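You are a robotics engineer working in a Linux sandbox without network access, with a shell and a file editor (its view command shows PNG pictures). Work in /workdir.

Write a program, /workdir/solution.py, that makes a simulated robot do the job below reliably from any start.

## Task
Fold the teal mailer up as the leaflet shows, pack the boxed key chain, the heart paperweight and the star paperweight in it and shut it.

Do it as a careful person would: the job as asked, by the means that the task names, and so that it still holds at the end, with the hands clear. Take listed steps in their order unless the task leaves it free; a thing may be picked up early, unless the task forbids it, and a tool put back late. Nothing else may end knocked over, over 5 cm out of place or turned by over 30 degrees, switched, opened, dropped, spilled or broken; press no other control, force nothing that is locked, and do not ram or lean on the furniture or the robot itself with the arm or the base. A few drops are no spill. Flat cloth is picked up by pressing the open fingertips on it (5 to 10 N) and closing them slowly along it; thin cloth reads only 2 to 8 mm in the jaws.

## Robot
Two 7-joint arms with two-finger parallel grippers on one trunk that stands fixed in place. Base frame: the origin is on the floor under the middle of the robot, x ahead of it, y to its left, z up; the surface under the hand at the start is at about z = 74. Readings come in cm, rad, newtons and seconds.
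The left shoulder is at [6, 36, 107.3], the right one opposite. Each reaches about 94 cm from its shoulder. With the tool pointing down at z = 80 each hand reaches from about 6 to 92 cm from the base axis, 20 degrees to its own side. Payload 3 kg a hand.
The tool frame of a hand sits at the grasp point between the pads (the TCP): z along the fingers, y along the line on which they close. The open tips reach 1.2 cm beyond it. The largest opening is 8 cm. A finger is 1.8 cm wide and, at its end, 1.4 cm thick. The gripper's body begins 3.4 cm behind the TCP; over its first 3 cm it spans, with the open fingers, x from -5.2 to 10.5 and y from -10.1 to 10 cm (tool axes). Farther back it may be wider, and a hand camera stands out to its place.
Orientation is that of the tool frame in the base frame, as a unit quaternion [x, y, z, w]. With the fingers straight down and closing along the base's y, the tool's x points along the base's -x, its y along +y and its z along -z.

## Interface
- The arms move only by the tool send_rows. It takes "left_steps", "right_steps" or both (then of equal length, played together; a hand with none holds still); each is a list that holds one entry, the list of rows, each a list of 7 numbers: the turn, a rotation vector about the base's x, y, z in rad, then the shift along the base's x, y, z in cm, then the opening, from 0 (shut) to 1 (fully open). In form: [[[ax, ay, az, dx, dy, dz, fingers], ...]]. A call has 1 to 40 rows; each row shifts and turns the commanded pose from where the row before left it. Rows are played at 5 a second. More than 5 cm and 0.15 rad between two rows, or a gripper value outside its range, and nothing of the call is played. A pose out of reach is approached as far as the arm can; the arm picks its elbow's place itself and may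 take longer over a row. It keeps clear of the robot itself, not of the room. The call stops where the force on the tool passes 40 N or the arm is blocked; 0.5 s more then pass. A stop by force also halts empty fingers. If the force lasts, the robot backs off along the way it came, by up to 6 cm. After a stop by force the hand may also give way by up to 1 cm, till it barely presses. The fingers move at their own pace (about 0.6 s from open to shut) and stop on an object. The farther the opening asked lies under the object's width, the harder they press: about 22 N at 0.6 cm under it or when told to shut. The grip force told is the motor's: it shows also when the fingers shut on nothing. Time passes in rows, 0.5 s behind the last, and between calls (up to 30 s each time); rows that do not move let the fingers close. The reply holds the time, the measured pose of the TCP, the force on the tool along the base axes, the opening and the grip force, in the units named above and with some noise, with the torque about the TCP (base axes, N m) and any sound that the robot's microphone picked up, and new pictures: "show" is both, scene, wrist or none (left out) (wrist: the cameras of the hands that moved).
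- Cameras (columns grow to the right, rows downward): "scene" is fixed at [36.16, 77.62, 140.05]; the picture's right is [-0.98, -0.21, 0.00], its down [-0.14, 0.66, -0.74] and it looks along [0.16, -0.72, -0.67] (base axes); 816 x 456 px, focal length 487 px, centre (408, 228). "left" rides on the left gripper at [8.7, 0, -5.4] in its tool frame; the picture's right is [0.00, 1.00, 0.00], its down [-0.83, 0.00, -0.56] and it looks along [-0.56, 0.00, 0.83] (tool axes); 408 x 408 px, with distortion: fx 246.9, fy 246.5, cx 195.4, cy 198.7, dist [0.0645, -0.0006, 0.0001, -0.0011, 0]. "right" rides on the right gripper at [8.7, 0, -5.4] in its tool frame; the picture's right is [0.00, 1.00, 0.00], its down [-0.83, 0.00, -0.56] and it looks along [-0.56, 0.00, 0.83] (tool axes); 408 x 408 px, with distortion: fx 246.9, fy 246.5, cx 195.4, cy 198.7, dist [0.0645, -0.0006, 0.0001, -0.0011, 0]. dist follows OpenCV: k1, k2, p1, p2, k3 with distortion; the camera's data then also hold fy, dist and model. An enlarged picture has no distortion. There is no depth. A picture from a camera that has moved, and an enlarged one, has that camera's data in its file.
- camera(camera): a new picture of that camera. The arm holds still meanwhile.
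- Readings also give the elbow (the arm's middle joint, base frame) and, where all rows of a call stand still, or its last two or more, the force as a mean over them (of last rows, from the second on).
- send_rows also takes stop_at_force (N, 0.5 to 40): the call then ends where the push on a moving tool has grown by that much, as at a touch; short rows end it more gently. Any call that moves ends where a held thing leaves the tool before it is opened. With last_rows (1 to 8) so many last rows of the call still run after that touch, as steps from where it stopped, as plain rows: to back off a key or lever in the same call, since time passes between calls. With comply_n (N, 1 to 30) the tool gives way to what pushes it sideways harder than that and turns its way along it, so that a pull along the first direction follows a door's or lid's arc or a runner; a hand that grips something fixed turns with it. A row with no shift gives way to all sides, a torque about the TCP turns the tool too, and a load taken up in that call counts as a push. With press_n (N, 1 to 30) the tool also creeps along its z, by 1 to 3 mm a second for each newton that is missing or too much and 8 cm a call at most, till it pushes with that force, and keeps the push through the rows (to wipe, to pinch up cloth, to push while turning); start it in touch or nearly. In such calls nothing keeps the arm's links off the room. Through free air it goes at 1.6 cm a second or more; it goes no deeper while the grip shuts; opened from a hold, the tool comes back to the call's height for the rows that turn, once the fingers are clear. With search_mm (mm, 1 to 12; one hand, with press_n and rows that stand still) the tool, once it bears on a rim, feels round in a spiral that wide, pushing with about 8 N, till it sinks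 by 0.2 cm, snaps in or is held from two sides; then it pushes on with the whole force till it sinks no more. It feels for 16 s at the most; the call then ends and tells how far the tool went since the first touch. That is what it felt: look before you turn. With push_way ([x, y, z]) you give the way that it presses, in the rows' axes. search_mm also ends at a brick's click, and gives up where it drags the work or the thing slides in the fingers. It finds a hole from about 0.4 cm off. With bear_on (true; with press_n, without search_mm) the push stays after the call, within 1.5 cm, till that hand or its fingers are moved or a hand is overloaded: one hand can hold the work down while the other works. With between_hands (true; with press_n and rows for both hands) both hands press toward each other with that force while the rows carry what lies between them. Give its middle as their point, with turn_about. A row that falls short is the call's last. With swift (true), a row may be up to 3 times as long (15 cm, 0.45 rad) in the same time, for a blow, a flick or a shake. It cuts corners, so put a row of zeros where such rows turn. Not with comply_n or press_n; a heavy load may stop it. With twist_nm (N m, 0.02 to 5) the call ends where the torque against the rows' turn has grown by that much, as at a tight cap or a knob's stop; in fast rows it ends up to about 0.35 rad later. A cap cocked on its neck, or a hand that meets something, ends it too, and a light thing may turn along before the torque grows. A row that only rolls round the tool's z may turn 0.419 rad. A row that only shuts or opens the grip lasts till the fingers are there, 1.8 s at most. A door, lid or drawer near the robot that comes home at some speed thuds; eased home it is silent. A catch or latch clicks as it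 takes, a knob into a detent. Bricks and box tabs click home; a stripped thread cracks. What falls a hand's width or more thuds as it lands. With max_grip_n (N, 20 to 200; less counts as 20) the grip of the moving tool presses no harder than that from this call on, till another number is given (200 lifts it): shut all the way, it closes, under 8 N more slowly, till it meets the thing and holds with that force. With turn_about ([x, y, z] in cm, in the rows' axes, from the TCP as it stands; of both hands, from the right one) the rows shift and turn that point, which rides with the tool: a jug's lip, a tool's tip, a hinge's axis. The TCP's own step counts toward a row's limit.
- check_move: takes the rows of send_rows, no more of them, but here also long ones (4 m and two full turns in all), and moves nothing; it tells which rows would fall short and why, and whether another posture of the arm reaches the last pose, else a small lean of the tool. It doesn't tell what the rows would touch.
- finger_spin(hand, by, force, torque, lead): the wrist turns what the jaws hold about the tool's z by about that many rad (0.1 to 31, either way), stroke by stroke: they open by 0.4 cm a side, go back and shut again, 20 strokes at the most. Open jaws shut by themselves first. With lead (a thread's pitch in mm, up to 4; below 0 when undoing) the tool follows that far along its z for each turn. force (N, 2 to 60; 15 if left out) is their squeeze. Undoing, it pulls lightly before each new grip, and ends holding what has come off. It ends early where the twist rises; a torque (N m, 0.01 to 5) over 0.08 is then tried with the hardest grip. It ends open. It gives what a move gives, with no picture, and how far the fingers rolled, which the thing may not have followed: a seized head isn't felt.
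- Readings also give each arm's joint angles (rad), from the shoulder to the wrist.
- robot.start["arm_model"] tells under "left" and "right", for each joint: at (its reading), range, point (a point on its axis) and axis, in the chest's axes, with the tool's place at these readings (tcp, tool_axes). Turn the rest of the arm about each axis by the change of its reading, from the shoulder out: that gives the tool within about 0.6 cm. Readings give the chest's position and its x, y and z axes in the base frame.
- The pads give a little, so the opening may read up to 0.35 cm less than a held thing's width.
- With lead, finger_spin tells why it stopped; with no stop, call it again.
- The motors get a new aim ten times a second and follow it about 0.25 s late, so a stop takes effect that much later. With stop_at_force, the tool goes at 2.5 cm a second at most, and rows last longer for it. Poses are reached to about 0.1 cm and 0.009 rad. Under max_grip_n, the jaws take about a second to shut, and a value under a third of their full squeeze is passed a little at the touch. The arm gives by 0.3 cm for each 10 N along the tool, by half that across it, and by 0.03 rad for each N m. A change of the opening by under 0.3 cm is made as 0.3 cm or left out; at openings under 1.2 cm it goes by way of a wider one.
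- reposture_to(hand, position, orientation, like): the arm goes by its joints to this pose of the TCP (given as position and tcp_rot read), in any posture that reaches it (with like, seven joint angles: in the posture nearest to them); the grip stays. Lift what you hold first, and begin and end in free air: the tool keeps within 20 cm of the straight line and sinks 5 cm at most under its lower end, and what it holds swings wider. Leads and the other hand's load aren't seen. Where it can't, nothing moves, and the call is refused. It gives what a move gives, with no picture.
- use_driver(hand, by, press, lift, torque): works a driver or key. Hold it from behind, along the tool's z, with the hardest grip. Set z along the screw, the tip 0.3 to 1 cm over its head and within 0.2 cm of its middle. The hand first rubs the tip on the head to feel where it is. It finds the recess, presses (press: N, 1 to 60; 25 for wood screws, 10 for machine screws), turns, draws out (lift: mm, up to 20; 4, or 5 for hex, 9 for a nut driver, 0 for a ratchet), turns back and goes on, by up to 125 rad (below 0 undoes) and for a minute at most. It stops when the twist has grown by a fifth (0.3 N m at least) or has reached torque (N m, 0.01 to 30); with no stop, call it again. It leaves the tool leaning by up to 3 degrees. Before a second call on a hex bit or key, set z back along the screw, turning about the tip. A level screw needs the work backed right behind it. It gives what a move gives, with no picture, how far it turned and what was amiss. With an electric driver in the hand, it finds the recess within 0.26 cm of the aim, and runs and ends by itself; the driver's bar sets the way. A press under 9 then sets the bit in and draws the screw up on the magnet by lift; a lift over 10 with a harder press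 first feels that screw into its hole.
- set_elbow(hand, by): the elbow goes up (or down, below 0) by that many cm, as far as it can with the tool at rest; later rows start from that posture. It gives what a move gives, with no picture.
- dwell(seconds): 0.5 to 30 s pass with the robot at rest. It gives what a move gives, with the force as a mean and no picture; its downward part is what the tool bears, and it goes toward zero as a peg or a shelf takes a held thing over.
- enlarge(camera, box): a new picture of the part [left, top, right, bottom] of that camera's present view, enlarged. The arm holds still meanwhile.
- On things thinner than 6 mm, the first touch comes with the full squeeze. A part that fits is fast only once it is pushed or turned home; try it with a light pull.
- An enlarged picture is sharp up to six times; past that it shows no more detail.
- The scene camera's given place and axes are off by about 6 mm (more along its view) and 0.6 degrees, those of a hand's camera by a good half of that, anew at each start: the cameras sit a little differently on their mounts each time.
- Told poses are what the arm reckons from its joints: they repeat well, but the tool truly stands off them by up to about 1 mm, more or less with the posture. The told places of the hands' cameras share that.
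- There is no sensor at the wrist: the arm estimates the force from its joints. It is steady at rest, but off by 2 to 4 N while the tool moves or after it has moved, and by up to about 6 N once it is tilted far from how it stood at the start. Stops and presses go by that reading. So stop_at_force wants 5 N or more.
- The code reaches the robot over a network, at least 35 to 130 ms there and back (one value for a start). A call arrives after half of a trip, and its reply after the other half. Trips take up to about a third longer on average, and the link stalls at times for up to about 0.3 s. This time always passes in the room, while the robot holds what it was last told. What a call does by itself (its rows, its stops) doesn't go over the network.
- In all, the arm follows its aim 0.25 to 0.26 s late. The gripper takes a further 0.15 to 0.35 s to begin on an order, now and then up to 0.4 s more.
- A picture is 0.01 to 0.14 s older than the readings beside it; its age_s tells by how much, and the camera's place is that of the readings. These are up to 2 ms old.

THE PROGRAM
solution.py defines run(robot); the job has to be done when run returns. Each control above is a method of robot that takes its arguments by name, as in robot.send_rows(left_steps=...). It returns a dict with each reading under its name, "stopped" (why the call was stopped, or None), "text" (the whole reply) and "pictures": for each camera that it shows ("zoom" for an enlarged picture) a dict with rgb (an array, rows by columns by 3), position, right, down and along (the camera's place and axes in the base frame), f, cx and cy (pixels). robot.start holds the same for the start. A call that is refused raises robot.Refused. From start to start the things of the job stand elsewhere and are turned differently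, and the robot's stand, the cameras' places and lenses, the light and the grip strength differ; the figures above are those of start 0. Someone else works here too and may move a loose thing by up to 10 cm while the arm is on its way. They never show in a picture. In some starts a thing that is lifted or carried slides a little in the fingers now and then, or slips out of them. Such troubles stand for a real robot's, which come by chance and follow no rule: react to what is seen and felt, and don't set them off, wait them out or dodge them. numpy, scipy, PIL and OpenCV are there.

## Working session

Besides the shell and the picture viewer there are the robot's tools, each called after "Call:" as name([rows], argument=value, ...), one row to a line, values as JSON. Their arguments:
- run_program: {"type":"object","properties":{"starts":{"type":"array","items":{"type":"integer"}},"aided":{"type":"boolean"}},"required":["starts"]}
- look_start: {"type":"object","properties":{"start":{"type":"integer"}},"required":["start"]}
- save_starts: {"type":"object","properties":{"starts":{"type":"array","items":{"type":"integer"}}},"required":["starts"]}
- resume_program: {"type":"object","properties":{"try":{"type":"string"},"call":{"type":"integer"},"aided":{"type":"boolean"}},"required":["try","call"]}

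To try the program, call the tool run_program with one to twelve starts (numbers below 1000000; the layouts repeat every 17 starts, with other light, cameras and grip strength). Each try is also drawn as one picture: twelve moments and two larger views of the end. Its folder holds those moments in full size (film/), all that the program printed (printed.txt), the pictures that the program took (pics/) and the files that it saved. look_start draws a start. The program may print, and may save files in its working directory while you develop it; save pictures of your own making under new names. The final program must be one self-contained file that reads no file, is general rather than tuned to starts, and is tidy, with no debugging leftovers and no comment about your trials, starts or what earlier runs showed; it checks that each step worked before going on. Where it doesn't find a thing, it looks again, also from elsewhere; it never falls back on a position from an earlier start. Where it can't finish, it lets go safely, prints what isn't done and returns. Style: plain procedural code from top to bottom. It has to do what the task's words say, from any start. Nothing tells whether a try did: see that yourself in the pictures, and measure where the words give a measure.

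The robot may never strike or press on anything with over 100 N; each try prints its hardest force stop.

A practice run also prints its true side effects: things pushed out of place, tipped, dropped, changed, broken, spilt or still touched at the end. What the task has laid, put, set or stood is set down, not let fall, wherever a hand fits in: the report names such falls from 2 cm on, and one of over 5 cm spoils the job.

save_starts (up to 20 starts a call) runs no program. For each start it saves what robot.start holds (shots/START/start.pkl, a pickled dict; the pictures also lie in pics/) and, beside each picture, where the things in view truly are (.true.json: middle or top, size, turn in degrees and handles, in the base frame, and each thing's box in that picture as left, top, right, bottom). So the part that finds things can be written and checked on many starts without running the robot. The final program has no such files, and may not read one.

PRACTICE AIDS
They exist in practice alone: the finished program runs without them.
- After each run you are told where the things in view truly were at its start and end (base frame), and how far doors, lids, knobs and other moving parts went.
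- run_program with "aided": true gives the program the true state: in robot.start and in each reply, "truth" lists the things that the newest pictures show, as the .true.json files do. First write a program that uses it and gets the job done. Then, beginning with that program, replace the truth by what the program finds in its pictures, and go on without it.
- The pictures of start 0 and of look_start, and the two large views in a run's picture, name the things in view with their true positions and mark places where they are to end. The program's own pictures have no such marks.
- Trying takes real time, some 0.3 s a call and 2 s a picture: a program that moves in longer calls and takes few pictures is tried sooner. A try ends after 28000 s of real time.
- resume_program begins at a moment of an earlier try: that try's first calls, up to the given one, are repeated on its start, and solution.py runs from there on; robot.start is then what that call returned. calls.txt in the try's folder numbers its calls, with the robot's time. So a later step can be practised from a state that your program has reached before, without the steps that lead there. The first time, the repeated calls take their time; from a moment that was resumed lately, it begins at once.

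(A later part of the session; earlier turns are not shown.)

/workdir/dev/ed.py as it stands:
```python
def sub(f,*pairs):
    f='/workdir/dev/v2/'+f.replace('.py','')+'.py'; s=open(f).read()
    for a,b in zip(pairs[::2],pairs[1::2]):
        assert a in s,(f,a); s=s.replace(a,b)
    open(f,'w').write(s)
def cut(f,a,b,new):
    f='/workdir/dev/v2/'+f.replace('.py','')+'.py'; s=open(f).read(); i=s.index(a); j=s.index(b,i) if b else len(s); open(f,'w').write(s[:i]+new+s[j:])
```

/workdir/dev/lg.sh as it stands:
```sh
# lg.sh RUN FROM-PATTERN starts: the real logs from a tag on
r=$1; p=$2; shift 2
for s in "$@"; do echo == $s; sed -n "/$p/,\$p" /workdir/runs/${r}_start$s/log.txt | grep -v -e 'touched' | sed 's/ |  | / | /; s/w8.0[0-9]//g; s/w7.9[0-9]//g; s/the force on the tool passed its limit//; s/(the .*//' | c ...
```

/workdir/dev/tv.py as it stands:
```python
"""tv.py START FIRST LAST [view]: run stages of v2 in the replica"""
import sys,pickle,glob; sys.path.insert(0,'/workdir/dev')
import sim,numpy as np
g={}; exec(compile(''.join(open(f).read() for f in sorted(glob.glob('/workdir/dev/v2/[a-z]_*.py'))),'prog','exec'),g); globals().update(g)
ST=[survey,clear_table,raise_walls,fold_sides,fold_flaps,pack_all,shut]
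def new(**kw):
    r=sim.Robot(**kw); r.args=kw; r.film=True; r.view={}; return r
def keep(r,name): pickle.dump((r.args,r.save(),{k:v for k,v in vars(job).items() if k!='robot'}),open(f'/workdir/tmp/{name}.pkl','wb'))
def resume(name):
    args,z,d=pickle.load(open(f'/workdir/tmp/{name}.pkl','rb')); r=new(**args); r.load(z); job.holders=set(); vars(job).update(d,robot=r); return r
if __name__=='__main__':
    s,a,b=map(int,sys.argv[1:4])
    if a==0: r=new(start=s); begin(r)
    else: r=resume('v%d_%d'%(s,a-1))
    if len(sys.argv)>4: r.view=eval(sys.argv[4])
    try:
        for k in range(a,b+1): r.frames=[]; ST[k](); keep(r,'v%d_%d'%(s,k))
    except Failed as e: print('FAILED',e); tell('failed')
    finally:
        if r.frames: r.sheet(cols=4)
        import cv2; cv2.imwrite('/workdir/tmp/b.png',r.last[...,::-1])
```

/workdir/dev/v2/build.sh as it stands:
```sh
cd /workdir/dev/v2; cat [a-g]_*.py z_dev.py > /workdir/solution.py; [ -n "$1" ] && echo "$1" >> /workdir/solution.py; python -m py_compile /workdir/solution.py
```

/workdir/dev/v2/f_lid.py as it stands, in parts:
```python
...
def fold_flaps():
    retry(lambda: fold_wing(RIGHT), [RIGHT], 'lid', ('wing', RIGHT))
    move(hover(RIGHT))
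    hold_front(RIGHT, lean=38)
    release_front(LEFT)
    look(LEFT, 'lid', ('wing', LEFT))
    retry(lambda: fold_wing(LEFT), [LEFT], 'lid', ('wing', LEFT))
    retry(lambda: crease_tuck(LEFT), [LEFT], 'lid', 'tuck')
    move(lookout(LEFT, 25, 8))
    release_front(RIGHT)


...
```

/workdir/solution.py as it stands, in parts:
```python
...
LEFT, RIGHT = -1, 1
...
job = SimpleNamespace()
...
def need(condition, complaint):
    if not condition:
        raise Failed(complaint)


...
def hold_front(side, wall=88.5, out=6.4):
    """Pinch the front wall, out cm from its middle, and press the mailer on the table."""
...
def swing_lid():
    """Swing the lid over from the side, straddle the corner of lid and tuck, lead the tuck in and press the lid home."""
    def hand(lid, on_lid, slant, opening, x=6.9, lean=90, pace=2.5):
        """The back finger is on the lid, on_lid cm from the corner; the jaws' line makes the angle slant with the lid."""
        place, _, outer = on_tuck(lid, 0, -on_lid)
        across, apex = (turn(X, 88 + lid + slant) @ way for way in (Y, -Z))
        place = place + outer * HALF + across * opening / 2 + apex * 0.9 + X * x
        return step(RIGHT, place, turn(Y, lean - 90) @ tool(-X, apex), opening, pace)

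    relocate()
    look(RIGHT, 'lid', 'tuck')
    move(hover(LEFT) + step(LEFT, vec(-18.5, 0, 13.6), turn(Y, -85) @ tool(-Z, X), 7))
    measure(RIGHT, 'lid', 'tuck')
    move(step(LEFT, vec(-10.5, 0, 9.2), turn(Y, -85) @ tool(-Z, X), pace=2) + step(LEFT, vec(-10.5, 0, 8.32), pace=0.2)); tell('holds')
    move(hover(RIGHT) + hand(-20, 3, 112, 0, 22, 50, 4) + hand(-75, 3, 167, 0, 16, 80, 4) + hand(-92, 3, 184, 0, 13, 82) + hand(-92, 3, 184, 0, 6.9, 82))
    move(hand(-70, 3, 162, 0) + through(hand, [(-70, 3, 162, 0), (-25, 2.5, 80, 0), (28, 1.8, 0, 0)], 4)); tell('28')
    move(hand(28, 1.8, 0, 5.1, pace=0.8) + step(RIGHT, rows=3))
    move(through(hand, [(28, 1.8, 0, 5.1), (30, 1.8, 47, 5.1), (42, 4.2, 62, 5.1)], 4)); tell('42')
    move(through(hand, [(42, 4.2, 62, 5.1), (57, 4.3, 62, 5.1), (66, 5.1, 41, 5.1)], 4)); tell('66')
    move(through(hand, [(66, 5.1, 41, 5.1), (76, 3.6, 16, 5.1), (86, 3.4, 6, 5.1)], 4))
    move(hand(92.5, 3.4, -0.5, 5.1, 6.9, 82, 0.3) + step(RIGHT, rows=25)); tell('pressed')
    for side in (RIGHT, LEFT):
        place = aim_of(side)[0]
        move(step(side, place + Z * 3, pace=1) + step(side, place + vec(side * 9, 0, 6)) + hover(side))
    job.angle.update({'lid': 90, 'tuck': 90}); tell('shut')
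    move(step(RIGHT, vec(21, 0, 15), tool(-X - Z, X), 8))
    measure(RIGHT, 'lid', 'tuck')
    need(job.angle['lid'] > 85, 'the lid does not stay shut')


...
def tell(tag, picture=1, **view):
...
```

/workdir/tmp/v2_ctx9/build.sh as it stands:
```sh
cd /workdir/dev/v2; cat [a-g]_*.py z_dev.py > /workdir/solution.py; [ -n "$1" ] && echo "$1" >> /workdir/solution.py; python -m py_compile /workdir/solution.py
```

```bash
cd /workdir/dev; python - <<'E'
from ed import *
sub('f_lid',"    hold_front(RIGHT, lean=38)\n","    hold_front(RIGHT, 86.5)\n",
"(42, 4.2, 62, 5.1)], 4)); tell('42')\n","(42, 4.2, 62, 5.1)], 4)); tell('42')\n    need(job.reading['right_ft_force'][2] < 18, 'a wing is caught on a side wall')\n",
"(66, 5.1, 41, 5.1)], 4)); tell('66')\n","(66, 5.1, 41, 5.1)], 4)); tell('66')\n    need(job.reading['right_ft_force'][2] < 18, 'the tuck is caught on the front wall')\n")
E
(GRIP=18 timeout 560 python tv.py 5 4 6 > ../tmp/r5.txt 2>&1); grep -v '^  v0 ' ../tmp/r5.txt | grep -E "wing|tuck|FAIL|Error|42:|shut" | cut -c1-170; cd ..; sh dev/v2/build.sh; python -c "import ast;ast.parse(open('solution.py').read())"
```

```text
#1 351 wing pinched: d -0.1,0.0,0.3 -0/1 | F89 B84 lid-53 lfe90 lbe90 lw22 lo90 lt90 li90 rfe90 rbe90 rw8 ro90 rt90 ri90 | L 1,0,2 w0.28 R 0,0,-0 w0.28 
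#5 370 wing squeezed: d -0.5,0.4,0.4 3/1 | B87 lid-56 rw158 | L -3,1,3 w0.29 R 2,0,-0 w1.29 
#6 374 wing done: d -0.2,0.0,0.1 0/0 | B84 lid-57 rw93 | L -0,-0,1 w0.28 R 0,0,0 w6.00 
#14 394 wing pinched: d 0.1,0.1,0.2 -1/1 | lid-54 lw24 rw88 | L -1,0,-0 w0.29 R -0,-0,10 w0.28 
#18 412 wing squeezed: d 0.3,0.4,0.3 -3/1 | B86 lid-56 lw162 | L -2,1,-0 w1.27 R 1,1,7 w0.29 
#19 416 wing done: d 0.1,0.1,0.2 -1/0 | B84 lw95 | L 0,0,0 w6.00 R 0,-0,6 w0.28 
#23 427 tuck pinched: d 0.0,0.1,0.3 -1/1 | B88 lid-34 tuck11 lw92 rw86 | L -1,-0,-0 w0.28 R 0,-0,5 w0.28 
#24 432 tuck bent: d 0.0,0.1,0.1 -1/0 | lid-78 tuck121 lw87 | L -1,1,2 w0.28 R 0,-0,4 w0.28 L.bump>l lid wing:1
#25 435 tuck free: d 0.0,0.1,0.1 -1/0 | B84 lid-53 tuck66 | L 0,0,0 w3.00 R 0,-0,4 w0.28 
#40 457 gripped: d 0.0,-0.1,0.1 -0/0 | tuck64 | L 0,0,0 w8.00 R 0,0,-0 w5.21 [l q4 1.3]
#95 541 42: d -0.0,-0.0,0.1 0/0 | B84 lid52 tuck106 rw88 | L 0,0,8 w7.00 R 0,-1,1 w5.13 R.shank>lid:0
#96 543 66: d -0.0,-0.0,0.1 0/0 | lid72 tuck102 | L 0,0,8 w7.00 R 0,-2,2 w5.16 
#98 551 pressed: d -0.0,-0.0,0.1 0/0 | F85 B90 lid91 tuck88 | L 0,0,8 w7.00 R -1,0,1 w5.10 R.shank>lid:2
#100 560 shut: d -0.0,-0.0,0.1 0/0 |  | L 0,0,0 w7.00 R 0,0,0 w5.10 
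```

Call:
run_program(starts=[25,28,29,32,36,38], aided=true)

```text
start 25: the program ran to its end; ended at 720 s after 408 calls; force stops 1, the hardest at 47 N; side effects: none; picture: runs/056_start25/film.png
truly, at the start (base frame, cm): teal mailer middle [48.9, 12.3, 74.1], turned -33.0 degrees; boxed key chain middle [29.9, 1.9, 74.8], turned 104.0 degrees; teal mailer inside top [49.1, 12.6, 74.3], turned -33.0 degrees; heart paperweight middle [47.1, -15.8, 74.8], turned 2.0 degrees; star paperweight middle [37.9, -9.2, 74.8], turned 69.0 degrees; teal mailer lid middle [59.5, 28.6, 74.1], turned to -0.0 degrees (shut 90.0, open 0.0); teal mailer back wall middle [54.2, 20.5, 74.1], turned to -0.0 degrees (shut 90.0, open 0.0); teal mailer left lid wing middle [49.9, 34.8, 74.1], turned to 0.0 degrees (shut 90.0, open 0.0); teal mailer tuck flap middle [64.5, 36.4, 74.1], turned to -0.0 degrees (shut 90.0, open 0.0); teal mailer right lid wing middle [69.1, 22.4, 74.1], turned to 0.0 degrees (shut 90.0, open 0.0); teal mailer left back ear middle [43.9, 27.0, 74.1], turned to 0.0 degrees (shut 90.0, open 0.0); teal mailer right back ear middle [64.5, 13.7, 74.1], turned to 0.0 degrees (shut 90.0, open 0.0); teal mailer left outer wall middle [37.6, 19.6, 74.1], turned to 0.0 degrees (shut 90.0, open 0.0); teal mailer right outer wall middle [60.3, 4.9, 74.1], turned to 0.0 degrees (shut 90.0, open 0.0); blue t-shirt middle [71.3, -41.1, 76.2], its own corners (two of the hem, then the upper outer ends) [[70.7, -38.0, 74.1], [68.8, -40.3, 74.2], [74.0, -46.1, 74.1], [62.6, -39.5, 74.6]], the middle of its top edge [79.3, -39.8, 75.2], 25% lying open; teal mailer left wall top middle [34.2, 21.8, 74.1], turned to 0.0 degrees (shut 90.0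, open 0.0)
truly, at the end (base frame, cm): teal mailer middle [40.0, 11.1, 74.1], turned -137.0 degrees; boxed key chain middle [43.0, 13.5, 75.1], turned 44.0 degrees; teal mailer inside top [40.2, 10.8, 74.3], turned -137.0 degrees; heart paperweight middle [35.8, 10.6, 75.1], turned -55.0 degrees; star paperweight middle [37.6, 5.8, 75.1], turned 22.0 degrees; teal mailer tuck flap middle [49.2, 1.0, 92.8], turned to 65.0 degrees (shut 90.0, open 0.0); teal mailer left wall top middle [47.0, 17.5, 81.5], turned to 86.8 degrees (shut 90.0, open 0.0); teal mailer right lid wing middle [39.5, -0.9, 87.6], turned to 94.8 degrees (shut 90.0, open 0.0); teal mailer left outer wall middle [47.2, 17.8, 77.8], turned to 89.6 degrees (shut 90.0, open 0.0); teal mailer left inner wall middle [46.7, 17.3, 77.9], turned to 92.6 degrees (shut 90.0, open 0.0); teal mailer left lid wing middle [51.9, 10.5, 87.6], turned to 95.3 degrees (shut 90.0, open 0.0); teal mailer lid middle [47.0, 3.4, 85.6], turned to -47.6 degrees (shut 90.0, open 0.0); teal mailer front wall middle [35.8, 15.6, 77.8], turned to 89.4 degrees (shut 90.0, open 0.0); teal mailer back wall middle [44.1, 6.6, 77.8], turned to 91.0 degrees (shut 90.0, open 0.0); teal mailer right wall top middle [33.0, 4.6, 81.4], turned to 90.5 degrees (shut 90.0, open 0.0); teal mailer right back ear middle [35.2, 2.2, 77.6], turned to 89.6 degrees (shut 90.0, open 0.0)
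truly, parts that move: teal mailer lid turns from 90 (shut) to 0 (open) degrees: -0 at the start, -95.6 to 3.1 on the way, -47.6 at the end; teal mailer back wall turns from 90 (shut) to 0 (open) degrees: -0 at the start, -0.7 to 134.7 on the way, 91 at the end; teal mailer left lid wing turns from 90 (shut) to 0 (open) degrees: 0 at the start, -29.7 to 167.6 on the way, 95.3 at the end; teal mailer tuck flap turns from 90 (shut) to 0 (open) degrees: -0 at the start, -2.2 to 115 on the way, 65 at the end; teal mailer right lid wing turns from 90 (shut) to 0 (open) degrees: 0 at the start, 0 to 167.3 on the way, 94.8 at the end; teal mailer left back ear turns from 90 (shut) to 0 (open) degrees: 0 at the start, -0.7 to 172 on the way, 89.6 at the end; teal mailer right back ear turns from 90 (shut) to 0 (open) degrees: 0 at the start, -0.7 to 172 on the way, 89.6 at the end; teal mailer left outer wall turns from 90 (shut) to 0 (open) degrees: 0 at the start, -0.2 to 90.4 on the way, 89.6 at the end
#318 Trying again, as the heart paperweight has slipped from the jaws.
#338 Trying again, as the heart paperweight has slipped from the jaws.
#396 Trying again, as stopped in row 10 (right hand): the force on the tool passed its limit at 47 N .
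#403 Stopped, as the mailer is not as expected. Not done: shut the lid.

start 28: the program ran to its end; ended at 387 s after 234 calls; force stops 0; side effects: none; picture: runs/056_start28/film.png
truly, at the start (base frame, cm): teal mailer middle [42.7, 18.2, 74.1], turned -76.0 degrees; boxed key chain middle [35.8, -18.5, 74.8], turned -121.0 degrees; teal mailer inside top [43.0, 18.3, 74.3], turned -76.0 degrees; heart paperweight middle [55.7, -13.5, 74.8], turned 141.0 degrees; star paperweight middle [60.6, -2.8, 74.8], turned -102.0 degrees; teal mailer back wall middle [52.2, 20.5, 74.1], turned to -0.0 degrees (shut 90.0, open 0.0); teal mailer lid middle [61.6, 22.8, 74.1], turned to -0.0 degrees (shut 90.0, open 0.0); teal mailer left back ear middle [49.2, 32.4, 74.1], turned to 0.0 degrees (shut 90.0, open 0.0); teal mailer left lid wing middle [58.9, 33.9, 74.1], turned to 0.0 degrees (shut 90.0, open 0.0); teal mailer right back ear middle [54.9, 8.6, 74.1], turned to 0.0 degrees (shut 90.0, open 0.0); teal mailer right lid wing middle [64.2, 11.7, 74.1], turned to 0.0 degrees (shut 90.0, open 0.0); teal mailer left outer wall middle [39.5, 31.4, 74.1], turned to 0.0 degrees (shut 90.0, open 0.0); teal mailer right inner wall middle [47.7, -2.6, 74.1], turned to 0.0 degrees (shut 90.0, open 0.0); teal mailer tuck flap middle [70.6, 25.0, 74.1], turned to -0.0 degrees (shut 90.0, open 0.0); teal mailer right outer wall middle [45.8, 5.1, 74.1], turned to -0.0 degrees (shut 90.0, open 0.0); teal mailer left wall top middle [38.6, 35.2, 74.1], turned to 0.0 degrees (shut 90.0, open 0.0)
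truly, at the end (base frame, cm): teal mailer middle [48.1, 10.6, 74.1], turned -89.0 degrees; teal mailer inside top [48.5, 10.6, 74.3], turned -89.0 degrees; teal mailer right wall top middle [48.2, 1.1, 81.5], turned to 80.6 degrees (shut 90.0, open 0.0); teal mailer left wall top middle [48.0, 20.1, 81.5], turned to 88.0 degrees (shut 90.0, open 0.0); teal mailer right lid wing middle [59.3, -0.7, 85.1], turned to 1.2 degrees (shut 90.0, open 0.0); teal mailer right inner wall middle [48.2, 1.5, 78.0], turned to 98.7 degrees (shut 90.0, open 0.0); teal mailer right outer wall middle [48.2, 0.8, 77.8], turned to 89.7 degrees (shut 90.0, open 0.0); teal mailer left front ear middle [44.6, 20.1, 77.7], turned to 89.5 degrees (shut 90.0, open 0.0); teal mailer right front ear middle [44.8, 1.1, 77.7], turned to 89.6 degrees (shut 90.0, open 0.0); teal mailer right back ear middle [51.7, 1.2, 77.7], turned to 89.6 degrees (shut 90.0, open 0.0); teal mailer left inner wall middle [48.0, 19.8, 77.9], turned to 91.4 degrees (shut 90.0, open 0.0); teal mailer left outer wall middle [48.0, 20.5, 77.8], turned to 89.6 degrees (shut 90.0, open 0.0); teal mailer front wall middle [41.9, 10.5, 77.8], turned to 88.9 degrees (shut 90.0, open 0.0); teal mailer lid middle [59.2, 10.7, 85.1], turned to -51.8 degrees (shut 90.0, open 0.0); teal mailer left back ear middle [51.5, 20.2, 77.7], turned to 89.6 degrees (shut 90.0, open 0.0); teal mailer back wall middle [54.3, 10.7, 77.8], turned to 89.1 degrees (shut 90.0, open 0.0)
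truly, parts that move: teal mailer back wall turns from 90 (shut) to 0 (open) degrees: -0 at the start, -0.6 to 134.7 on the way, 89.1 at the end; teal mailer lid turns from 90 (shut) to 0 (open) degrees: -0 at the start, -95.8 to 3.5 on the way, -51.8 at the end; teal mailer left back ear turns from 90 (shut) to 0 (open) degrees: 0 at the start, -0.7 to 172 on the way, 89.6 at the end; teal mailer left lid wing turns from 90 (shut) to 0 (open) degrees: 0 at the start, -28.7 to 85.5 on the way, 11.3 at the end; teal mailer right back ear turns from 90 (shut) to 0 (open) degrees: 0 at the start, -0.7 to 172 on the way, 89.6 at the end; teal mailer right lid wing turns from 90 (shut) to 0 (open) degrees: 0 at the start, -1.2 to 2 on the way, 1.2 at the end; teal mailer left outer wall turns from 90 (shut) to 0 (open) degrees: 0 at the start, -0.2 to 90.4 on the way, 89.6 at the end; teal mailer right inner wall turns from 90 (shut) to 0 (open) degrees: 0 at the start, 0 to 115.9 on the way, 98.7 at the end
#229 Stopped, as the inner wall does not go down. Not done: fold the ears and side walls; fold the wings and tuck; pack the things; shut the lid.

start 29: the program ran to its end; ended at 289 s after 166 calls; force stops 1, the hardest at 40 N; side effects: none; picture: runs/056_start29/film.png
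truly, at the start (base frame, cm): teal mailer middle [54.8, 24.4, 74.1], turned -111.0 degrees; boxed key chain middle [60.6, -13.5, 74.8], turned -1.0 degrees; teal mailer inside top [55.1, 24.2, 74.3], turned -111.0 degrees; heart paperweight middle [48.5, -24.7, 74.8], turned 119.0 degrees; star paperweight middle [69.5, -8.9, 74.8], turned -28.0 degrees; teal mailer left outer wall middle [59.5, 37.0, 74.1], turned to 0.0 degrees (shut 90.0, open 0.0); teal mailer left front ear middle [50.1, 39.2, 74.1], turned to -0.0 degrees (shut 90.0, open 0.0); teal mailer left wall top middle [60.9, 40.7, 74.1], turned to 0.0 degrees (shut 90.0, open 0.0); teal mailer front wall middle [45.6, 27.8, 74.1], turned to 0.0 degrees (shut 90.0, open 0.0); teal mailer left back ear middle [68.1, 32.4, 74.1], turned to 0.0 degrees (shut 90.0, open 0.0); teal mailer left inner wall middle [62.3, 44.4, 74.1], turned to 0.0 degrees (shut 90.0, open 0.0); teal mailer back wall middle [64.0, 20.9, 74.1], turned to -0.0 degrees (shut 90.0, open 0.0); teal mailer left lid wing middle [77.0, 28.2, 74.1], turned to 0.0 degrees (shut 90.0, open 0.0); teal mailer right front ear middle [41.4, 16.3, 74.1], turned to -0.0 degrees (shut 90.0, open 0.0); teal mailer right outer wall middle [50.0, 11.7, 74.1], turned to -0.0 degrees (shut 90.0, open 0.0); teal mailer lid middle [73.0, 17.5, 74.1], turned to -0.0 degrees (shut 90.0, open 0.0)
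truly, at the end (base frame, cm): teal mailer middle [48.9, 10.2, 74.1], turned -90.0 degrees; boxed key chain middle [49.8, -46.1, 74.8], turned 89.0 degrees; teal mailer inside top [49.3, 10.2, 74.3], turned -90.0 degrees; heart paperweight middle [49.9, -36.1, 74.8], turned -175.0 degrees; star paperweight middle [50.4, -55.6, 74.8], turned -32.0 degrees; teal mailer left inner wall middle [48.8, 22.3, 83.1], turned to 25.8 degrees (shut 90.0, open 0.0); teal mailer right lid wing middle [63.9, -1.1, 82.2], turned to 1.0 degrees (shut 90.0, open 0.0); teal mailer left wall top middle [48.7, 24.7, 80.0], turned to 54.8 degrees (shut 90.0, open 0.0); teal mailer right back ear middle [54.0, 1.4, 78.5], turned to 103.3 degrees (shut 90.0, open 0.0); teal mailer left front ear middle [45.2, 19.7, 77.8], turned to 89.5 degrees (shut 90.0, open 0.0); teal mailer left back ear middle [53.8, 19.8, 78.5], turned to 87.8 degrees (shut 90.0, open 0.0); teal mailer left outer wall middle [48.8, 22.4, 76.9], turned to 49.4 degrees (shut 90.0, open 0.0); teal mailer front wall middle [42.5, 10.2, 77.8], turned to 86.4 degrees (shut 90.0, open 0.0); teal mailer right outer wall middle [49.0, -3.3, 74.2], turned to 0.3 degrees (shut 90.0, open 0.0); teal mailer lid middle [63.8, 10.3, 82.2], turned to -53.7 degrees (shut 90.0, open 0.0); teal mailer back wall middle [56.5, 10.3, 77.5], turned to 66.3 degrees (shut 90.0, open 0.0)
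truly, parts that move: teal mailer left outer wall turns from 90 (shut) to 0 (open) degrees: 0 at the start, -0.2 to 90.4 on the way, 49.4 at the end; teal mailer left front ear turns from 90 (shut) to 0 (open) degrees: -0 at the start, -69.3 to 164.2 on the way, 89.5 at the end; teal mailer left wall top turns from 90 (shut) to 0 (open) degrees: 0 at the start, -0.1 to 98.4 on the way, 54.8 at the end; teal mailer front wall turns from 90 (shut) to 0 (open) degrees: 0 at the start, 0 to 159.9 on the way, 86.4 at the end; teal mailer left back ear turns from 90 (shut) to 0 (open) degrees: 0 at the start, -3.1 to 172 on the way, 87.8 at the end; teal mailer left inner wall turns from 90 (shut) to 0 (open) degrees: 0 at the start, -0.1 to 55.9 on the way, 25.8 at the end; teal mailer back wall turns from 90 (shut) to 0 (open) degrees: -0 at the start, -0.7 to 136.7 on the way, 66.3 at the end; teal mailer left lid wing turns from 90 (shut) to 0 (open) degrees: 0 at the start, -28.5 to 85.3 on the way, 12.1 at the end
#161 Stopped, as stopped in row 5 (left hand): the force on the tool passed its limit at 40 N . Not done: fold the ears and side walls; fold the wings and tuck; pack the things; shut the lid.

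start 32: the program ran to its end; ended at 316 s after 193 calls; force stops 1, the hardest at 41 N; side effects: none; picture: runs/056_start32/film.png
truly, at the start (base frame, cm): teal mailer middle [45.0, 21.5, 74.1], turned -127.0 degrees; boxed key chain middle [42.8, -20.3, 74.8], turned -136.0 degrees; teal mailer inside top [45.3, 21.2, 74.3], turned -127.0 degrees; heart paperweight middle [43.3, -10.3, 74.8], turned 19.0 degrees; star paperweight middle [60.0, -9.8, 74.8], turned 63.0 degrees; teal mailer left wall top middle [55.6, 35.3, 74.1], turned to 0.0 degrees (shut 90.0, open 0.0); teal mailer left outer wall middle [53.2, 32.2, 74.1], turned to 0.0 degrees (shut 90.0, open 0.0); teal mailer left inner wall middle [58.0, 38.5, 74.1], turned to 0.0 degrees (shut 90.0, open 0.0); teal mailer left back ear middle [60.1, 25.3, 74.1], turned to 0.0 degrees (shut 90.0, open 0.0); teal mailer right lid wing middle [53.5, 0.6, 74.1], turned to 0.0 degrees (shut 90.0, open 0.0); teal mailer left front ear middle [44.8, 37.1, 74.1], turned to -0.0 degrees (shut 90.0, open 0.0); teal mailer right back ear middle [45.2, 5.8, 74.1], turned to 0.0 degrees (shut 90.0, open 0.0); teal mailer back wall middle [52.8, 15.5, 74.1], turned to -0.0 degrees (shut 90.0, open 0.0); teal mailer left lid wing middle [67.4, 18.7, 74.1], turned to 0.0 degrees (shut 90.0, open 0.0); teal mailer front wall middle [37.2, 27.4, 74.1], turned to 0.0 degrees (shut 90.0, open 0.0); teal mailer tuck flap middle [67.8, 4.0, 74.1], turned to -0.0 degrees (shut 90.0, open 0.0)
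truly, at the end (base frame, cm): teal mailer middle [48.9, 10.4, 74.1], turned -90.0 degrees; boxed key chain middle [43.7, -36.1, 74.8], turned -91.0 degrees; teal mailer inside top [49.3, 10.4, 74.3], turned -90.0 degrees; teal mailer right lid wing middle [60.0, -1.1, 85.1], turned to 1.2 degrees (shut 90.0, open 0.0); teal mailer left wall top middle [49.0, 19.9, 81.4], turned to 92.6 degrees (shut 90.0, open 0.0); teal mailer left inner wall middle [49.0, 19.5, 77.8], turned to 86.8 degrees (shut 90.0, open 0.0); teal mailer left outer wall middle [49.0, 20.3, 77.8], turned to 89.6 degrees (shut 90.0, open 0.0); teal mailer left front ear middle [45.5, 19.9, 77.8], turned to 89.5 degrees (shut 90.0, open 0.0); teal mailer left lid wing middle [59.8, 21.7, 85.5], turned to 12.3 degrees (shut 90.0, open 0.0); teal mailer right back ear middle [52.4, 1.5, 77.7], turned to 103.5 degrees (shut 90.0, open 0.0); teal mailer left back ear middle [52.5, 19.9, 77.7], turned to 89.5 degrees (shut 90.0, open 0.0); teal mailer lid middle [60.1, 10.3, 85.0], turned to -51.7 degrees (shut 90.0, open 0.0); teal mailer front wall middle [42.7, 10.4, 77.8], turned to 88.2 degrees (shut 90.0, open 0.0); teal mailer back wall middle [55.2, 10.4, 77.8], turned to 88.4 degrees (shut 90.0, open 0.0); teal mailer right outer wall middle [48.9, -3.1, 74.1], turned to -0.0 degrees (shut 90.0, open 0.0); teal mailer tuck flap middle [67.5, 10.3, 90.6], turned to 0.8 degrees (shut 90.0, open 0.0)
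truly, parts that move: teal mailer left wall top turns from 90 (shut) to 0 (open) degrees: 0 at the start, 0 to 98.7 on the way, 92.6 at the end; teal mailer left outer wall turns from 90 (shut) to 0 (open) degrees: 0 at the start, -0.1 to 90.4 on the way, 89.6 at the end; teal mailer left inner wall turns from 90 (shut) to 0 (open) degrees: 0 at the start, 0 to 119.4 on the way, 86.8 at the end; teal mailer left back ear turns from 90 (shut) to 0 (open) degrees: 0 at the start, -2.6 to 172 on the way, 89.5 at the end; teal mailer right lid wing turns from 90 (shut) to 0 (open) degrees: 0 at the start, 0 to 3.1 on the way, 1.2 at the end; teal mailer left front ear turns from 90 (shut) to 0 (open) degrees: -0 at the start, -66.1 to 160 on the way, 89.5 at the end; teal mailer right back ear turns from 90 (shut) to 0 (open) degrees: 0 at the start, -2.6 to 172 on the way, 103.5 at the end; teal mailer back wall turns from 90 (shut) to 0 (open) degrees: -0 at the start, -0.6 to 136.3 on the way, 88.4 at the end
#188 Stopped, as stopped in row 2 (left hand): the force on the tool passed its limit at 41 N . Not done: fold the ears and side walls; fold the wings and tuck; pack the things; shut the lid.

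start 36: the program ran to its end; ended at 421 s after 243 calls; force stops 0; side effects: none; picture: runs/056_start36/film.png
truly, at the start (base frame, cm): teal mailer middle [58.6, 9.0, 74.1], turned -149.0 degrees; boxed key chain middle [41.8, -23.1, 74.8], turned -52.0 degrees; teal mailer inside top [58.8, 8.6, 74.3], turned -149.0 degrees; heart paperweight middle [60.1, -23.8, 74.8], turned 140.0 degrees; star paperweight middle [53.1, -36.3, 74.8], turned 29.0 degrees; teal mailer left outer wall middle [70.1, 16.0, 74.1], turned to 0.0 degrees (shut 90.0, open 0.0); teal mailer front wall middle [53.5, 17.3, 74.1], turned to 0.0 degrees (shut 90.0, open 0.0); teal mailer left front ear middle [64.0, 23.6, 74.1], turned to -0.0 degrees (shut 90.0, open 0.0); teal mailer back wall middle [63.7, 0.6, 74.1], turned to -0.0 degrees (shut 90.0, open 0.0); teal mailer left wall top middle [73.5, 18.1, 74.1], turned to 0.0 degrees (shut 90.0, open 0.0); teal mailer left back ear middle [74.1, 7.1, 74.1], turned to 0.0 degrees (shut 90.0, open 0.0); teal mailer left inner wall middle [76.9, 20.1, 74.1], turned to 0.0 degrees (shut 90.0, open 0.0); teal mailer right outer wall middle [47.1, 1.9, 74.1], turned to 0.0 degrees (shut 90.0, open 0.0); teal mailer right front ear middle [43.1, 10.8, 74.1], turned to -0.0 degrees (shut 90.0, open 0.0); teal mailer right back ear middle [53.2, -5.7, 74.1], turned to 0.0 degrees (shut 90.0, open 0.0); teal mailer lid middle [68.7, -7.6, 74.1], turned to -0.0 degrees (shut 90.0, open 0.0)
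truly, at the end (base frame, cm): teal mailer middle [48.1, 10.6, 74.1], turned -90.0 degrees; boxed key chain middle [50.0, -56.1, 74.8], turned -91.0 degrees; teal mailer inside top [48.5, 10.6, 74.3], turned -90.0 degrees; heart paperweight middle [50.0, -46.0, 74.8], turned -175.0 degrees; star paperweight middle [53.1, -36.3, 74.8], turned 29.0 degrees; teal mailer right wall top middle [48.1, 1.1, 81.5], turned to 80.5 degrees (shut 90.0, open 0.0); teal mailer left wall top middle [48.0, 20.1, 81.5], turned to 88.2 degrees (shut 90.0, open 0.0); teal mailer right lid wing middle [59.2, -0.8, 85.0], turned to 1.2 degrees (shut 90.0, open 0.0); teal mailer right inner wall middle [48.1, 1.4, 78.0], turned to 98.9 degrees (shut 90.0, open 0.0); teal mailer right outer wall middle [48.1, 0.7, 77.8], turned to 89.7 degrees (shut 90.0, open 0.0); teal mailer left front ear middle [44.6, 20.1, 77.7], turned to 89.5 degrees (shut 90.0, open 0.0); teal mailer right front ear middle [44.6, 1.1, 77.7], turned to 89.6 degrees (shut 90.0, open 0.0); teal mailer right back ear middle [51.5, 1.1, 77.7], turned to 89.6 degrees (shut 90.0, open 0.0); teal mailer left inner wall middle [48.0, 19.7, 77.9], turned to 91.2 degrees (shut 90.0, open 0.0); teal mailer left outer wall middle [48.0, 20.4, 77.8], turned to 89.6 degrees (shut 90.0, open 0.0); teal mailer front wall middle [41.8, 10.6, 77.8], turned to 88.9 degrees (shut 90.0, open 0.0)
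truly, parts that move: teal mailer left outer wall turns from 90 (shut) to 0 (open) degrees: 0 at the start, -0.1 to 90.4 on the way, 89.6 at the end; teal mailer front wall turns from 90 (shut) to 0 (open) degrees: 0 at the start, 0 to 159.6 on the way, 88.9 at the end; teal mailer left front ear turns from 90 (shut) to 0 (open) degrees: -0 at the start, -68.2 to 159.9 on the way, 89.5 at the end; teal mailer back wall turns from 90 (shut) to 0 (open) degrees: -0 at the start, -0.7 to 136.3 on the way, 88.9 at the end; teal mailer left wall top turns from 90 (shut) to 0 (open) degrees: 0 at the start, 0 to 99 on the way, 88.2 at the end; teal mailer left back ear turns from 90 (shut) to 0 (open) degrees: 0 at the start, -2.5 to 172 on the way, 89.6 at the end; teal mailer left inner wall turns from 90 (shut) to 0 (open) degrees: 0 at the start, 0 to 119.4 on the way, 91.2 at the end; teal mailer right outer wall turns from 90 (shut) to 0 (open) degrees: 0 at the start, -2.4 to 90.4 on the way, 89.7 at the end
#238 Stopped, as the inner wall does not go down. Not done: fold the ears and side walls; fold the wings and tuck; pack the things; shut the lid.

start 38: the program ran to its end; ended at 416 s after 251 calls; force stops 1, the hardest at 40 N; side effects: none; picture: runs/056_start38/film.png
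truly, at the start (base frame, cm): teal mailer middle [49.0, 21.5, 74.1], turned -158.0 degrees; boxed key chain middle [41.4, -21.9, 74.8], turned -139.0 degrees; teal mailer inside top [49.1, 21.2, 74.3], turned -158.0 degrees; heart paperweight middle [57.6, -22.0, 74.8], turned 151.0 degrees; star paperweight middle [64.3, -14.3, 74.8], turned 165.0 degrees; teal mailer left outer wall middle [61.5, 26.5, 74.1], turned to 0.0 degrees (shut 90.0, open 0.0); teal mailer left back ear middle [63.9, 17.1, 74.1], turned to 0.0 degrees (shut 90.0, open 0.0); teal mailer left wall top middle [65.2, 28.0, 74.1], turned to 0.0 degrees (shut 90.0, open 0.0); teal mailer back wall middle [52.6, 12.4, 74.1], turned to -0.0 degrees (shut 90.0, open 0.0); teal mailer left front ear middle [56.8, 35.0, 74.1], turned to -0.0 degrees (shut 90.0, open 0.0); teal mailer front wall middle [45.4, 30.6, 74.1], turned to 0.0 degrees (shut 90.0, open 0.0); teal mailer left inner wall middle [68.9, 29.4, 74.1], turned to 0.0 degrees (shut 90.0, open 0.0); teal mailer tuck flap middle [59.6, -5.2, 74.1], turned to -0.0 degrees (shut 90.0, open 0.0); teal mailer left lid wing middle [66.8, 7.7, 74.1], turned to 0.0 degrees (shut 90.0, open 0.0); teal mailer lid middle [56.1, 3.5, 74.1], turned to -0.0 degrees (shut 90.0, open 0.0); teal mailer right outer wall middle [36.4, 16.6, 74.1], turned to -0.0 degrees (shut 90.0, open 0.0)
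truly, at the end (base frame, cm): teal mailer middle [48.0, 10.5, 74.1], turned -90.0 degrees; boxed key chain middle [43.9, -45.9, 74.8], turned -90.0 degrees; teal mailer inside top [48.4, 10.5, 74.3], turned -90.0 degrees; heart paperweight middle [44.0, -35.6, 74.8], turned 180.0 degrees; star paperweight middle [44.3, -55.7, 74.8], turned -176.0 degrees; teal mailer right inner wall middle [48.0, -0.2, 81.4], turned to 61.2 degrees (shut 90.0, open 0.0); teal mailer left wall top middle [48.0, 20.1, 81.5], turned to 88.3 degrees (shut 90.0, open 0.0); teal mailer right wall top middle [48.0, -3.8, 80.2], turned to 53.7 degrees (shut 90.0, open 0.0); teal mailer left front ear middle [44.6, 20.0, 77.7], turned to 89.5 degrees (shut 90.0, open 0.0); teal mailer right lid wing middle [59.2, -0.9, 85.1], turned to 1.3 degrees (shut 90.0, open 0.0); teal mailer right front ear middle [44.6, 1.0, 77.7], turned to 88.8 degrees (shut 90.0, open 0.0); teal mailer right back ear middle [51.5, 1.0, 77.8], turned to 89.1 degrees (shut 90.0, open 0.0); teal mailer right outer wall middle [48.0, -1.6, 77.0], turned to 50.9 degrees (shut 90.0, open 0.0); teal mailer left inner wall middle [48.0, 19.7, 77.9], turned to 91.2 degrees (shut 90.0, open 0.0); teal mailer left outer wall middle [48.0, 20.4, 77.8], turned to 89.6 degrees (shut 90.0, open 0.0); teal mailer front wall middle [41.8, 10.5, 77.8], turned to 88.8 degrees (shut 90.0, open 0.0)
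truly, parts that move: teal mailer left outer wall turns from 90 (shut) to 0 (open) degrees: 0 at the start, -0.2 to 90.4 on the way, 89.6 at the end; teal mailer left back ear turns from 90 (shut) to 0 (open) degrees: 0 at the start, -0.8 to 172 on the way, 89.5 at the end; teal mailer left wall top turns from 90 (shut) to 0 (open) degrees: 0 at the start, -0.1 to 99 on the way, 88.3 at the end; teal mailer back wall turns from 90 (shut) to 0 (open) degrees: -0 at the start, -0.7 to 134.8 on the way, 88.1 at the end; teal mailer left front ear turns from 90 (shut) to 0 (open) degrees: -0 at the start, -64.3 to 156.3 on the way, 89.5 at the end; teal mailer front wall turns from 90 (shut) to 0 (open) degrees: 0 at the start, 0 to 158.5 on the way, 88.8 at the end; teal mailer left inner wall turns from 90 (shut) to 0 (open) degrees: 0 at the start, 0 to 119.8 on the way, 91.2 at the end; teal mailer tuck flap turns from 90 (shut) to 0 (open) degrees: -0 at the start, -0 to 1 on the way, 0.8 at the end
#27 Trying again, as the heart paperweight has slipped from the jaws.
#246 Stopped, as stopped in row 2 (left hand): the force on the tool passed its limit at 40 N . Not done: fold the ears and side walls; fold the wings and tuck; pack the things; shut the lid.
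```

```bash
cd /workdir; for s in 28 36; do sh dev/lg.sh 056 'upright' $s | cut -c1-140; done
```

```text
== 28
#158 274 upright: d -0.0,0.6,0.2 -1/0 | lo90 rw2 | L -2,1,-1 w6.51 R -1,-0,16 w0.59 
#160 277 let go: d -0.1,0.6,0.2 -2/0 | lt1 li1 | L 1,1,-0 w3.30 R 4,0,18 w0.58 
  v27 q0.96 d -0.1,0.0,0.2 -1/0 lo45/?
#166 288 180: d -0.1,0.7,0.1 -2/0 | lo85 lt85 li15 | L 1,3,4 w3.26 R 4,-1,16 w0.58 
#168 289 down: d -0.1,0.7,0.1 -2/0 | lbe93 lo90 lt99 li48 lfe92 | L -3,1,6 w3.32 R 2,-2,18 w0.58 
#170 292 leant: d -0.1,0.7,0.2 -2/0 | li60 | L 1,-0,2 w4.29 R 2,0,16 w0.57 
#172 294 squeezed: d -0.3,0.7,0.2 -3/0 | lbe90 lt70 li110 lfe90 | L 2,1,0 w1.57 R 1,0,17 w0.57 
#174 296 upright: d -0.2,0.6,0.2 -2/0 | lt60 li119 | L -4,-3,-0 w0.88 R 2,1,16 w0.57 
    heard: click, click
#176 299 seated: d -0.2,0.7,0.2 -2/0 | lt80 li100 | L 4,1,1 w1.53 R 2,0,16 w0.57 
#178 302 loose: d -0.1,0.7,0.2 -2/0 | F88 | L -6,-2,0 w0.96 R 2,-0,16 w0.57 
#180 304 pressed: d -0.1,0.7,0.1 -2/0 | L -7,-5,22 w0.97 R 3,-0,16 w0.57 
#182 307 home: d -0.1,0.7,0.1 -2/0 | lt90 li91 | L -1,-6,26 w2.01 R 2,1,14 w0.57 
#184 310 off: d -0.1,0.7,0.2 -2/0 | L 1,2,-1 w2.01 R 4,-1,15 w0.57 
  v28 q0.95 d 0.0,-0.1,0.2 0/0 lo91/90 lid-48/-50 lw10/?
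#189 319 holds: d -0.1,0.2,0.1 -1/0 | L 1,5,12 w0.28 R 1,-4,15 w0.58 
  v29 q0.94 d 0.1,-0.0,0.2 1/0 lid-48/-50 rfe-28/-29
#195 334 ear in: d -0.0,0.2,0.2 0/0 | rfe163 rbe104 | L 1,2,13 w0.28 R 0,0,2 w0.00 
#197 336 ear free: d -0.0,0.2,0.2 0/0 | rfe91 | L 1,2,13 w0.28 R -1,-0,1 w0.00 
  v30 q0.94 d 0.0,-0.0,0.2 0/0 rfe90/91
#202 343 lifted: d -0.1,0.7,2.8 0/23 | ro-2 | L 1,1,-1 w0.28 R 1,-2,3 w6.51 
#205 347 down: d 0.0,-0.0,0.3 0/1 | F90 ro15 rt7 ri6 | L -1,1,17 w0.28 R 1,-3,-0 w6.51 
#207 352 upright: d 0.0,-0.0,0.2 0/1 | ro90 | L -1,1,16 w0.28 R 1,-2,1 w6.51 
#209 355 let go: d 0.0,-0.0,0.2 0/1 | ro45 rt1 ri1 | L -2,2,16 w0.28 R -1,-2,1 w3.30 
  v31 q0.95 d 0.3,-0.1,0.3 1/1 ro45/45
#215 365 180: d 0.3,0.1,0.2 0/0 | F88 ro85 rt86 ri13 | L -0,2,16 w0.28 R -1,-2,6 w3.27 
#217 367 down: d 0.2,0.1,0.2 0/0 | rfe94 ro90 lt88 rbe94 rt99 ri45 | L 1,4,14 w0.28 R 7,0,7 w3.35 
    right hand out of reach, approached as far as the arm can: row 4 (row 4: the arm would meet the other arm; short by 0.1 cm and 0.07 rad)
#219 368 leant: d 0.2,0.1,0.2 0/0 | ri52 | L -1,2,16 w0.28 R -2,-3,3 w4.03 
#221 372 squeezed: d 0.2,0.1,0.1 0/0 | rfe91 rbe92 rt70 ri105 | L -1,2,15 w0.28 R -1,-1,2 w1.57 
#223 374 upright: d 0.1,0.1,0.2 1/0 | rbe90 rt64 ri116 | L -4,1,15 w0.28 R 6,-1,2 w0.99 
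    heard: click, click
#225 376 seated: d 0.1,0.1,0.2 1/0 | rt80 ri100 | L -3,2,15 w0.28 R 1,1,0 w1.27 
#227 380 loose: d 0.1,0.2,0.2 1/0 | B89 | L -4,3,14 w0.28 R 8,-1,4 w1.17 
#229 381 pressed: d -0.0,0.2,0.1 1/0 | L -4,4,13 w0.28 R 12,-3,20 w1.17 
Stopped, as the inner wall does not go down. Not done: fold the ears and side walls; fold the wings and tuck; pack the things; shut the lid.
#230 381 FAILED: d -0.0,0.2,0.1 1/0 | L -4,4,13 w0.28 R 12,-3,20 w1.17 
== 36
#167 299 upright: d -0.0,0.5,0.2 -2/0 | lo90 lt9 li8 lid-53 | L -2,2,0 w6.51 R 3,-1,18 w0.55 
#169 302 let go: d -0.0,0.5,0.2 -2/0 | lo45 lt1 li1 | L 0,1,0 w3.30 R 2,-1,17 w0.55 
  v25 q0.96 d -0.2,-0.1,0.2 -1/0 lo46/45
#175 313 180: d -0.1,0.5,0.1 -2/0 | lo86 lt85 li15 | L 0,-0,4 w3.32 R 3,-1,17 w0.55 
#177 315 down: d -0.1,0.5,0.2 -2/0 | lo90 lt99 lbe92 li48 | L -3,0,2 w3.32 R 3,1,16 w0.55 
#179 317 leant: d -0.1,0.6,0.2 -2/0 | li59 | L 1,1,2 w4.27 R 3,0,16 w0.55 
#181 320 squeezed: d -0.2,0.5,0.2 -2/0 | lt71 lbe90 li109 | L 2,2,0 w1.56 R -0,1,15 w0.55 
#183 322 upright: d -0.1,0.5,0.2 -2/0 | lt60 li119 | L -4,-1,-1 w0.88 R 2,0,15 w0.55 
    heard: click, click
#185 325 seated: d -0.2,0.6,0.2 -2/0 | lt80 li100 | L 2,1,-0 w1.50 R 0,1,16 w0.55 
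#187 329 loose: d -0.1,0.5,0.2 -2/1 | L -6,0,1 w0.99 R 2,-0,15 w0.55 
#189 331 pressed: d -0.1,0.6,0.1 -2/0 | L -7,-2,18 w0.97 R 2,-0,14 w0.55 
#191 335 home: d -0.1,0.6,0.1 -2/0 | lt90 li91 | L -6,-4,26 w1.96 R 2,0,14 w0.55 
#193 337 off: d -0.1,0.6,0.2 -2/0 | L 1,-0,-1 w1.96 R 2,-1,15 w0.55 
  v26 q0.98 d -0.1,-0.1,0.2 -0/0 lo91/90 lid-51/-52 lw9/?
#198 347 holds: d -0.1,0.2,0.1 -1/0 | L 2,4,11 w0.29 R 1,-4,15 w0.55 
  v27 q0.98 d 0.0,0.0,0.2 1/0 lid-50/-52 rfe-27/-28
#204 363 ear in: d 0.0,0.2,0.2 0/0 | rfe162 rbe104 | L 1,2,12 w0.29 R 0,1,-1 w0.00 
#206 365 ear free: d 0.0,0.1,0.2 0/0 | rfe91 | L 0,1,12 w0.29 R -0,-1,-1 w0.00 
  v28 q0.99 d -0.0,-0.1,0.2 1/0 rfe90/91
#211 372 lifted: d -0.0,0.7,2.8 0/23 | F90 ro-2 | L 1,1,-1 w0.29 R -1,0,0 w6.45 
#214 376 down: d -0.0,0.0,0.3 0/1 | ro15 rt7 ri6 | L 3,-1,15 w0.29 R 0,0,-2 w6.45 
#216 381 upright: d -0.0,0.0,0.2 0/1 | ro90 | L 2,-1,14 w0.29 R 1,1,-1 w6.47 
#218 384 let go: d -0.0,0.0,0.2 0/1 | ro45 rt1 ri1 | L 1,-0,14 w0.29 R -2,-2,0 w3.26 
  v29 q0.96 d 0.3,-0.0,0.2 1/1 ro45/?
#224 395 180: d 0.3,-0.0,0.2 0/0 | ro84 rt87 ri12 | L 2,1,12 w0.29 R 0,-0,3 w3.34 
#226 398 down: d 0.2,-0.0,0.1 0/0 | rfe93 ro90 rbe93 rt99 ri47 | L 0,1,14 w0.29 R 2,0,3 w3.26 
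    right hand out of reach, approached as far as the arm can: row 4 (row 4: the arm would meet the other arm; short by 0.1 cm and 0.07 rad)
#228 400 leant: d 0.2,-0.0,0.2 0/0 | ri52 | L 1,0,13 w0.29 R -3,1,1 w3.94 
#230 402 squeezed: d 0.3,-0.0,0.1 0/0 | rfe91 rbe91 rt69 ri109 | L 0,-0,14 w0.29 R -4,-0,-1 w1.41 
#232 404 upright: d 0.2,-0.0,0.2 0/0 | rt60 ri120 | L -1,1,13 w0.29 R 4,-0,-1 w0.99 
#234 407 seated: d 0.2,-0.0,0.2 0/0 | rt74 ri106 | L -0,0,13 w0.29 R -1,0,-2 w1.17 
#236 411 loose: d 0.1,0.1,0.2 0/0 | rt78 ri103 | L -2,1,13 w0.29 R 4,0,-1 w1.19 
    heard: click, click
#238 414 pressed: d 0.1,0.1,0.1 0/0 | B89 rt80 ri100 | L -3,2,12 w0.29 R 8,-3,22 w1.19 
Stopped, as the inner wall does not go down. Not done: fold the ears and side walls; fold the wings and tuck; pack the things; shut the lid.
#239 414 FAILED: d 0.1,0.1,0.1 0/0 | L -3,2,12 w0.29 R 8,-3,22 w1.19 
```

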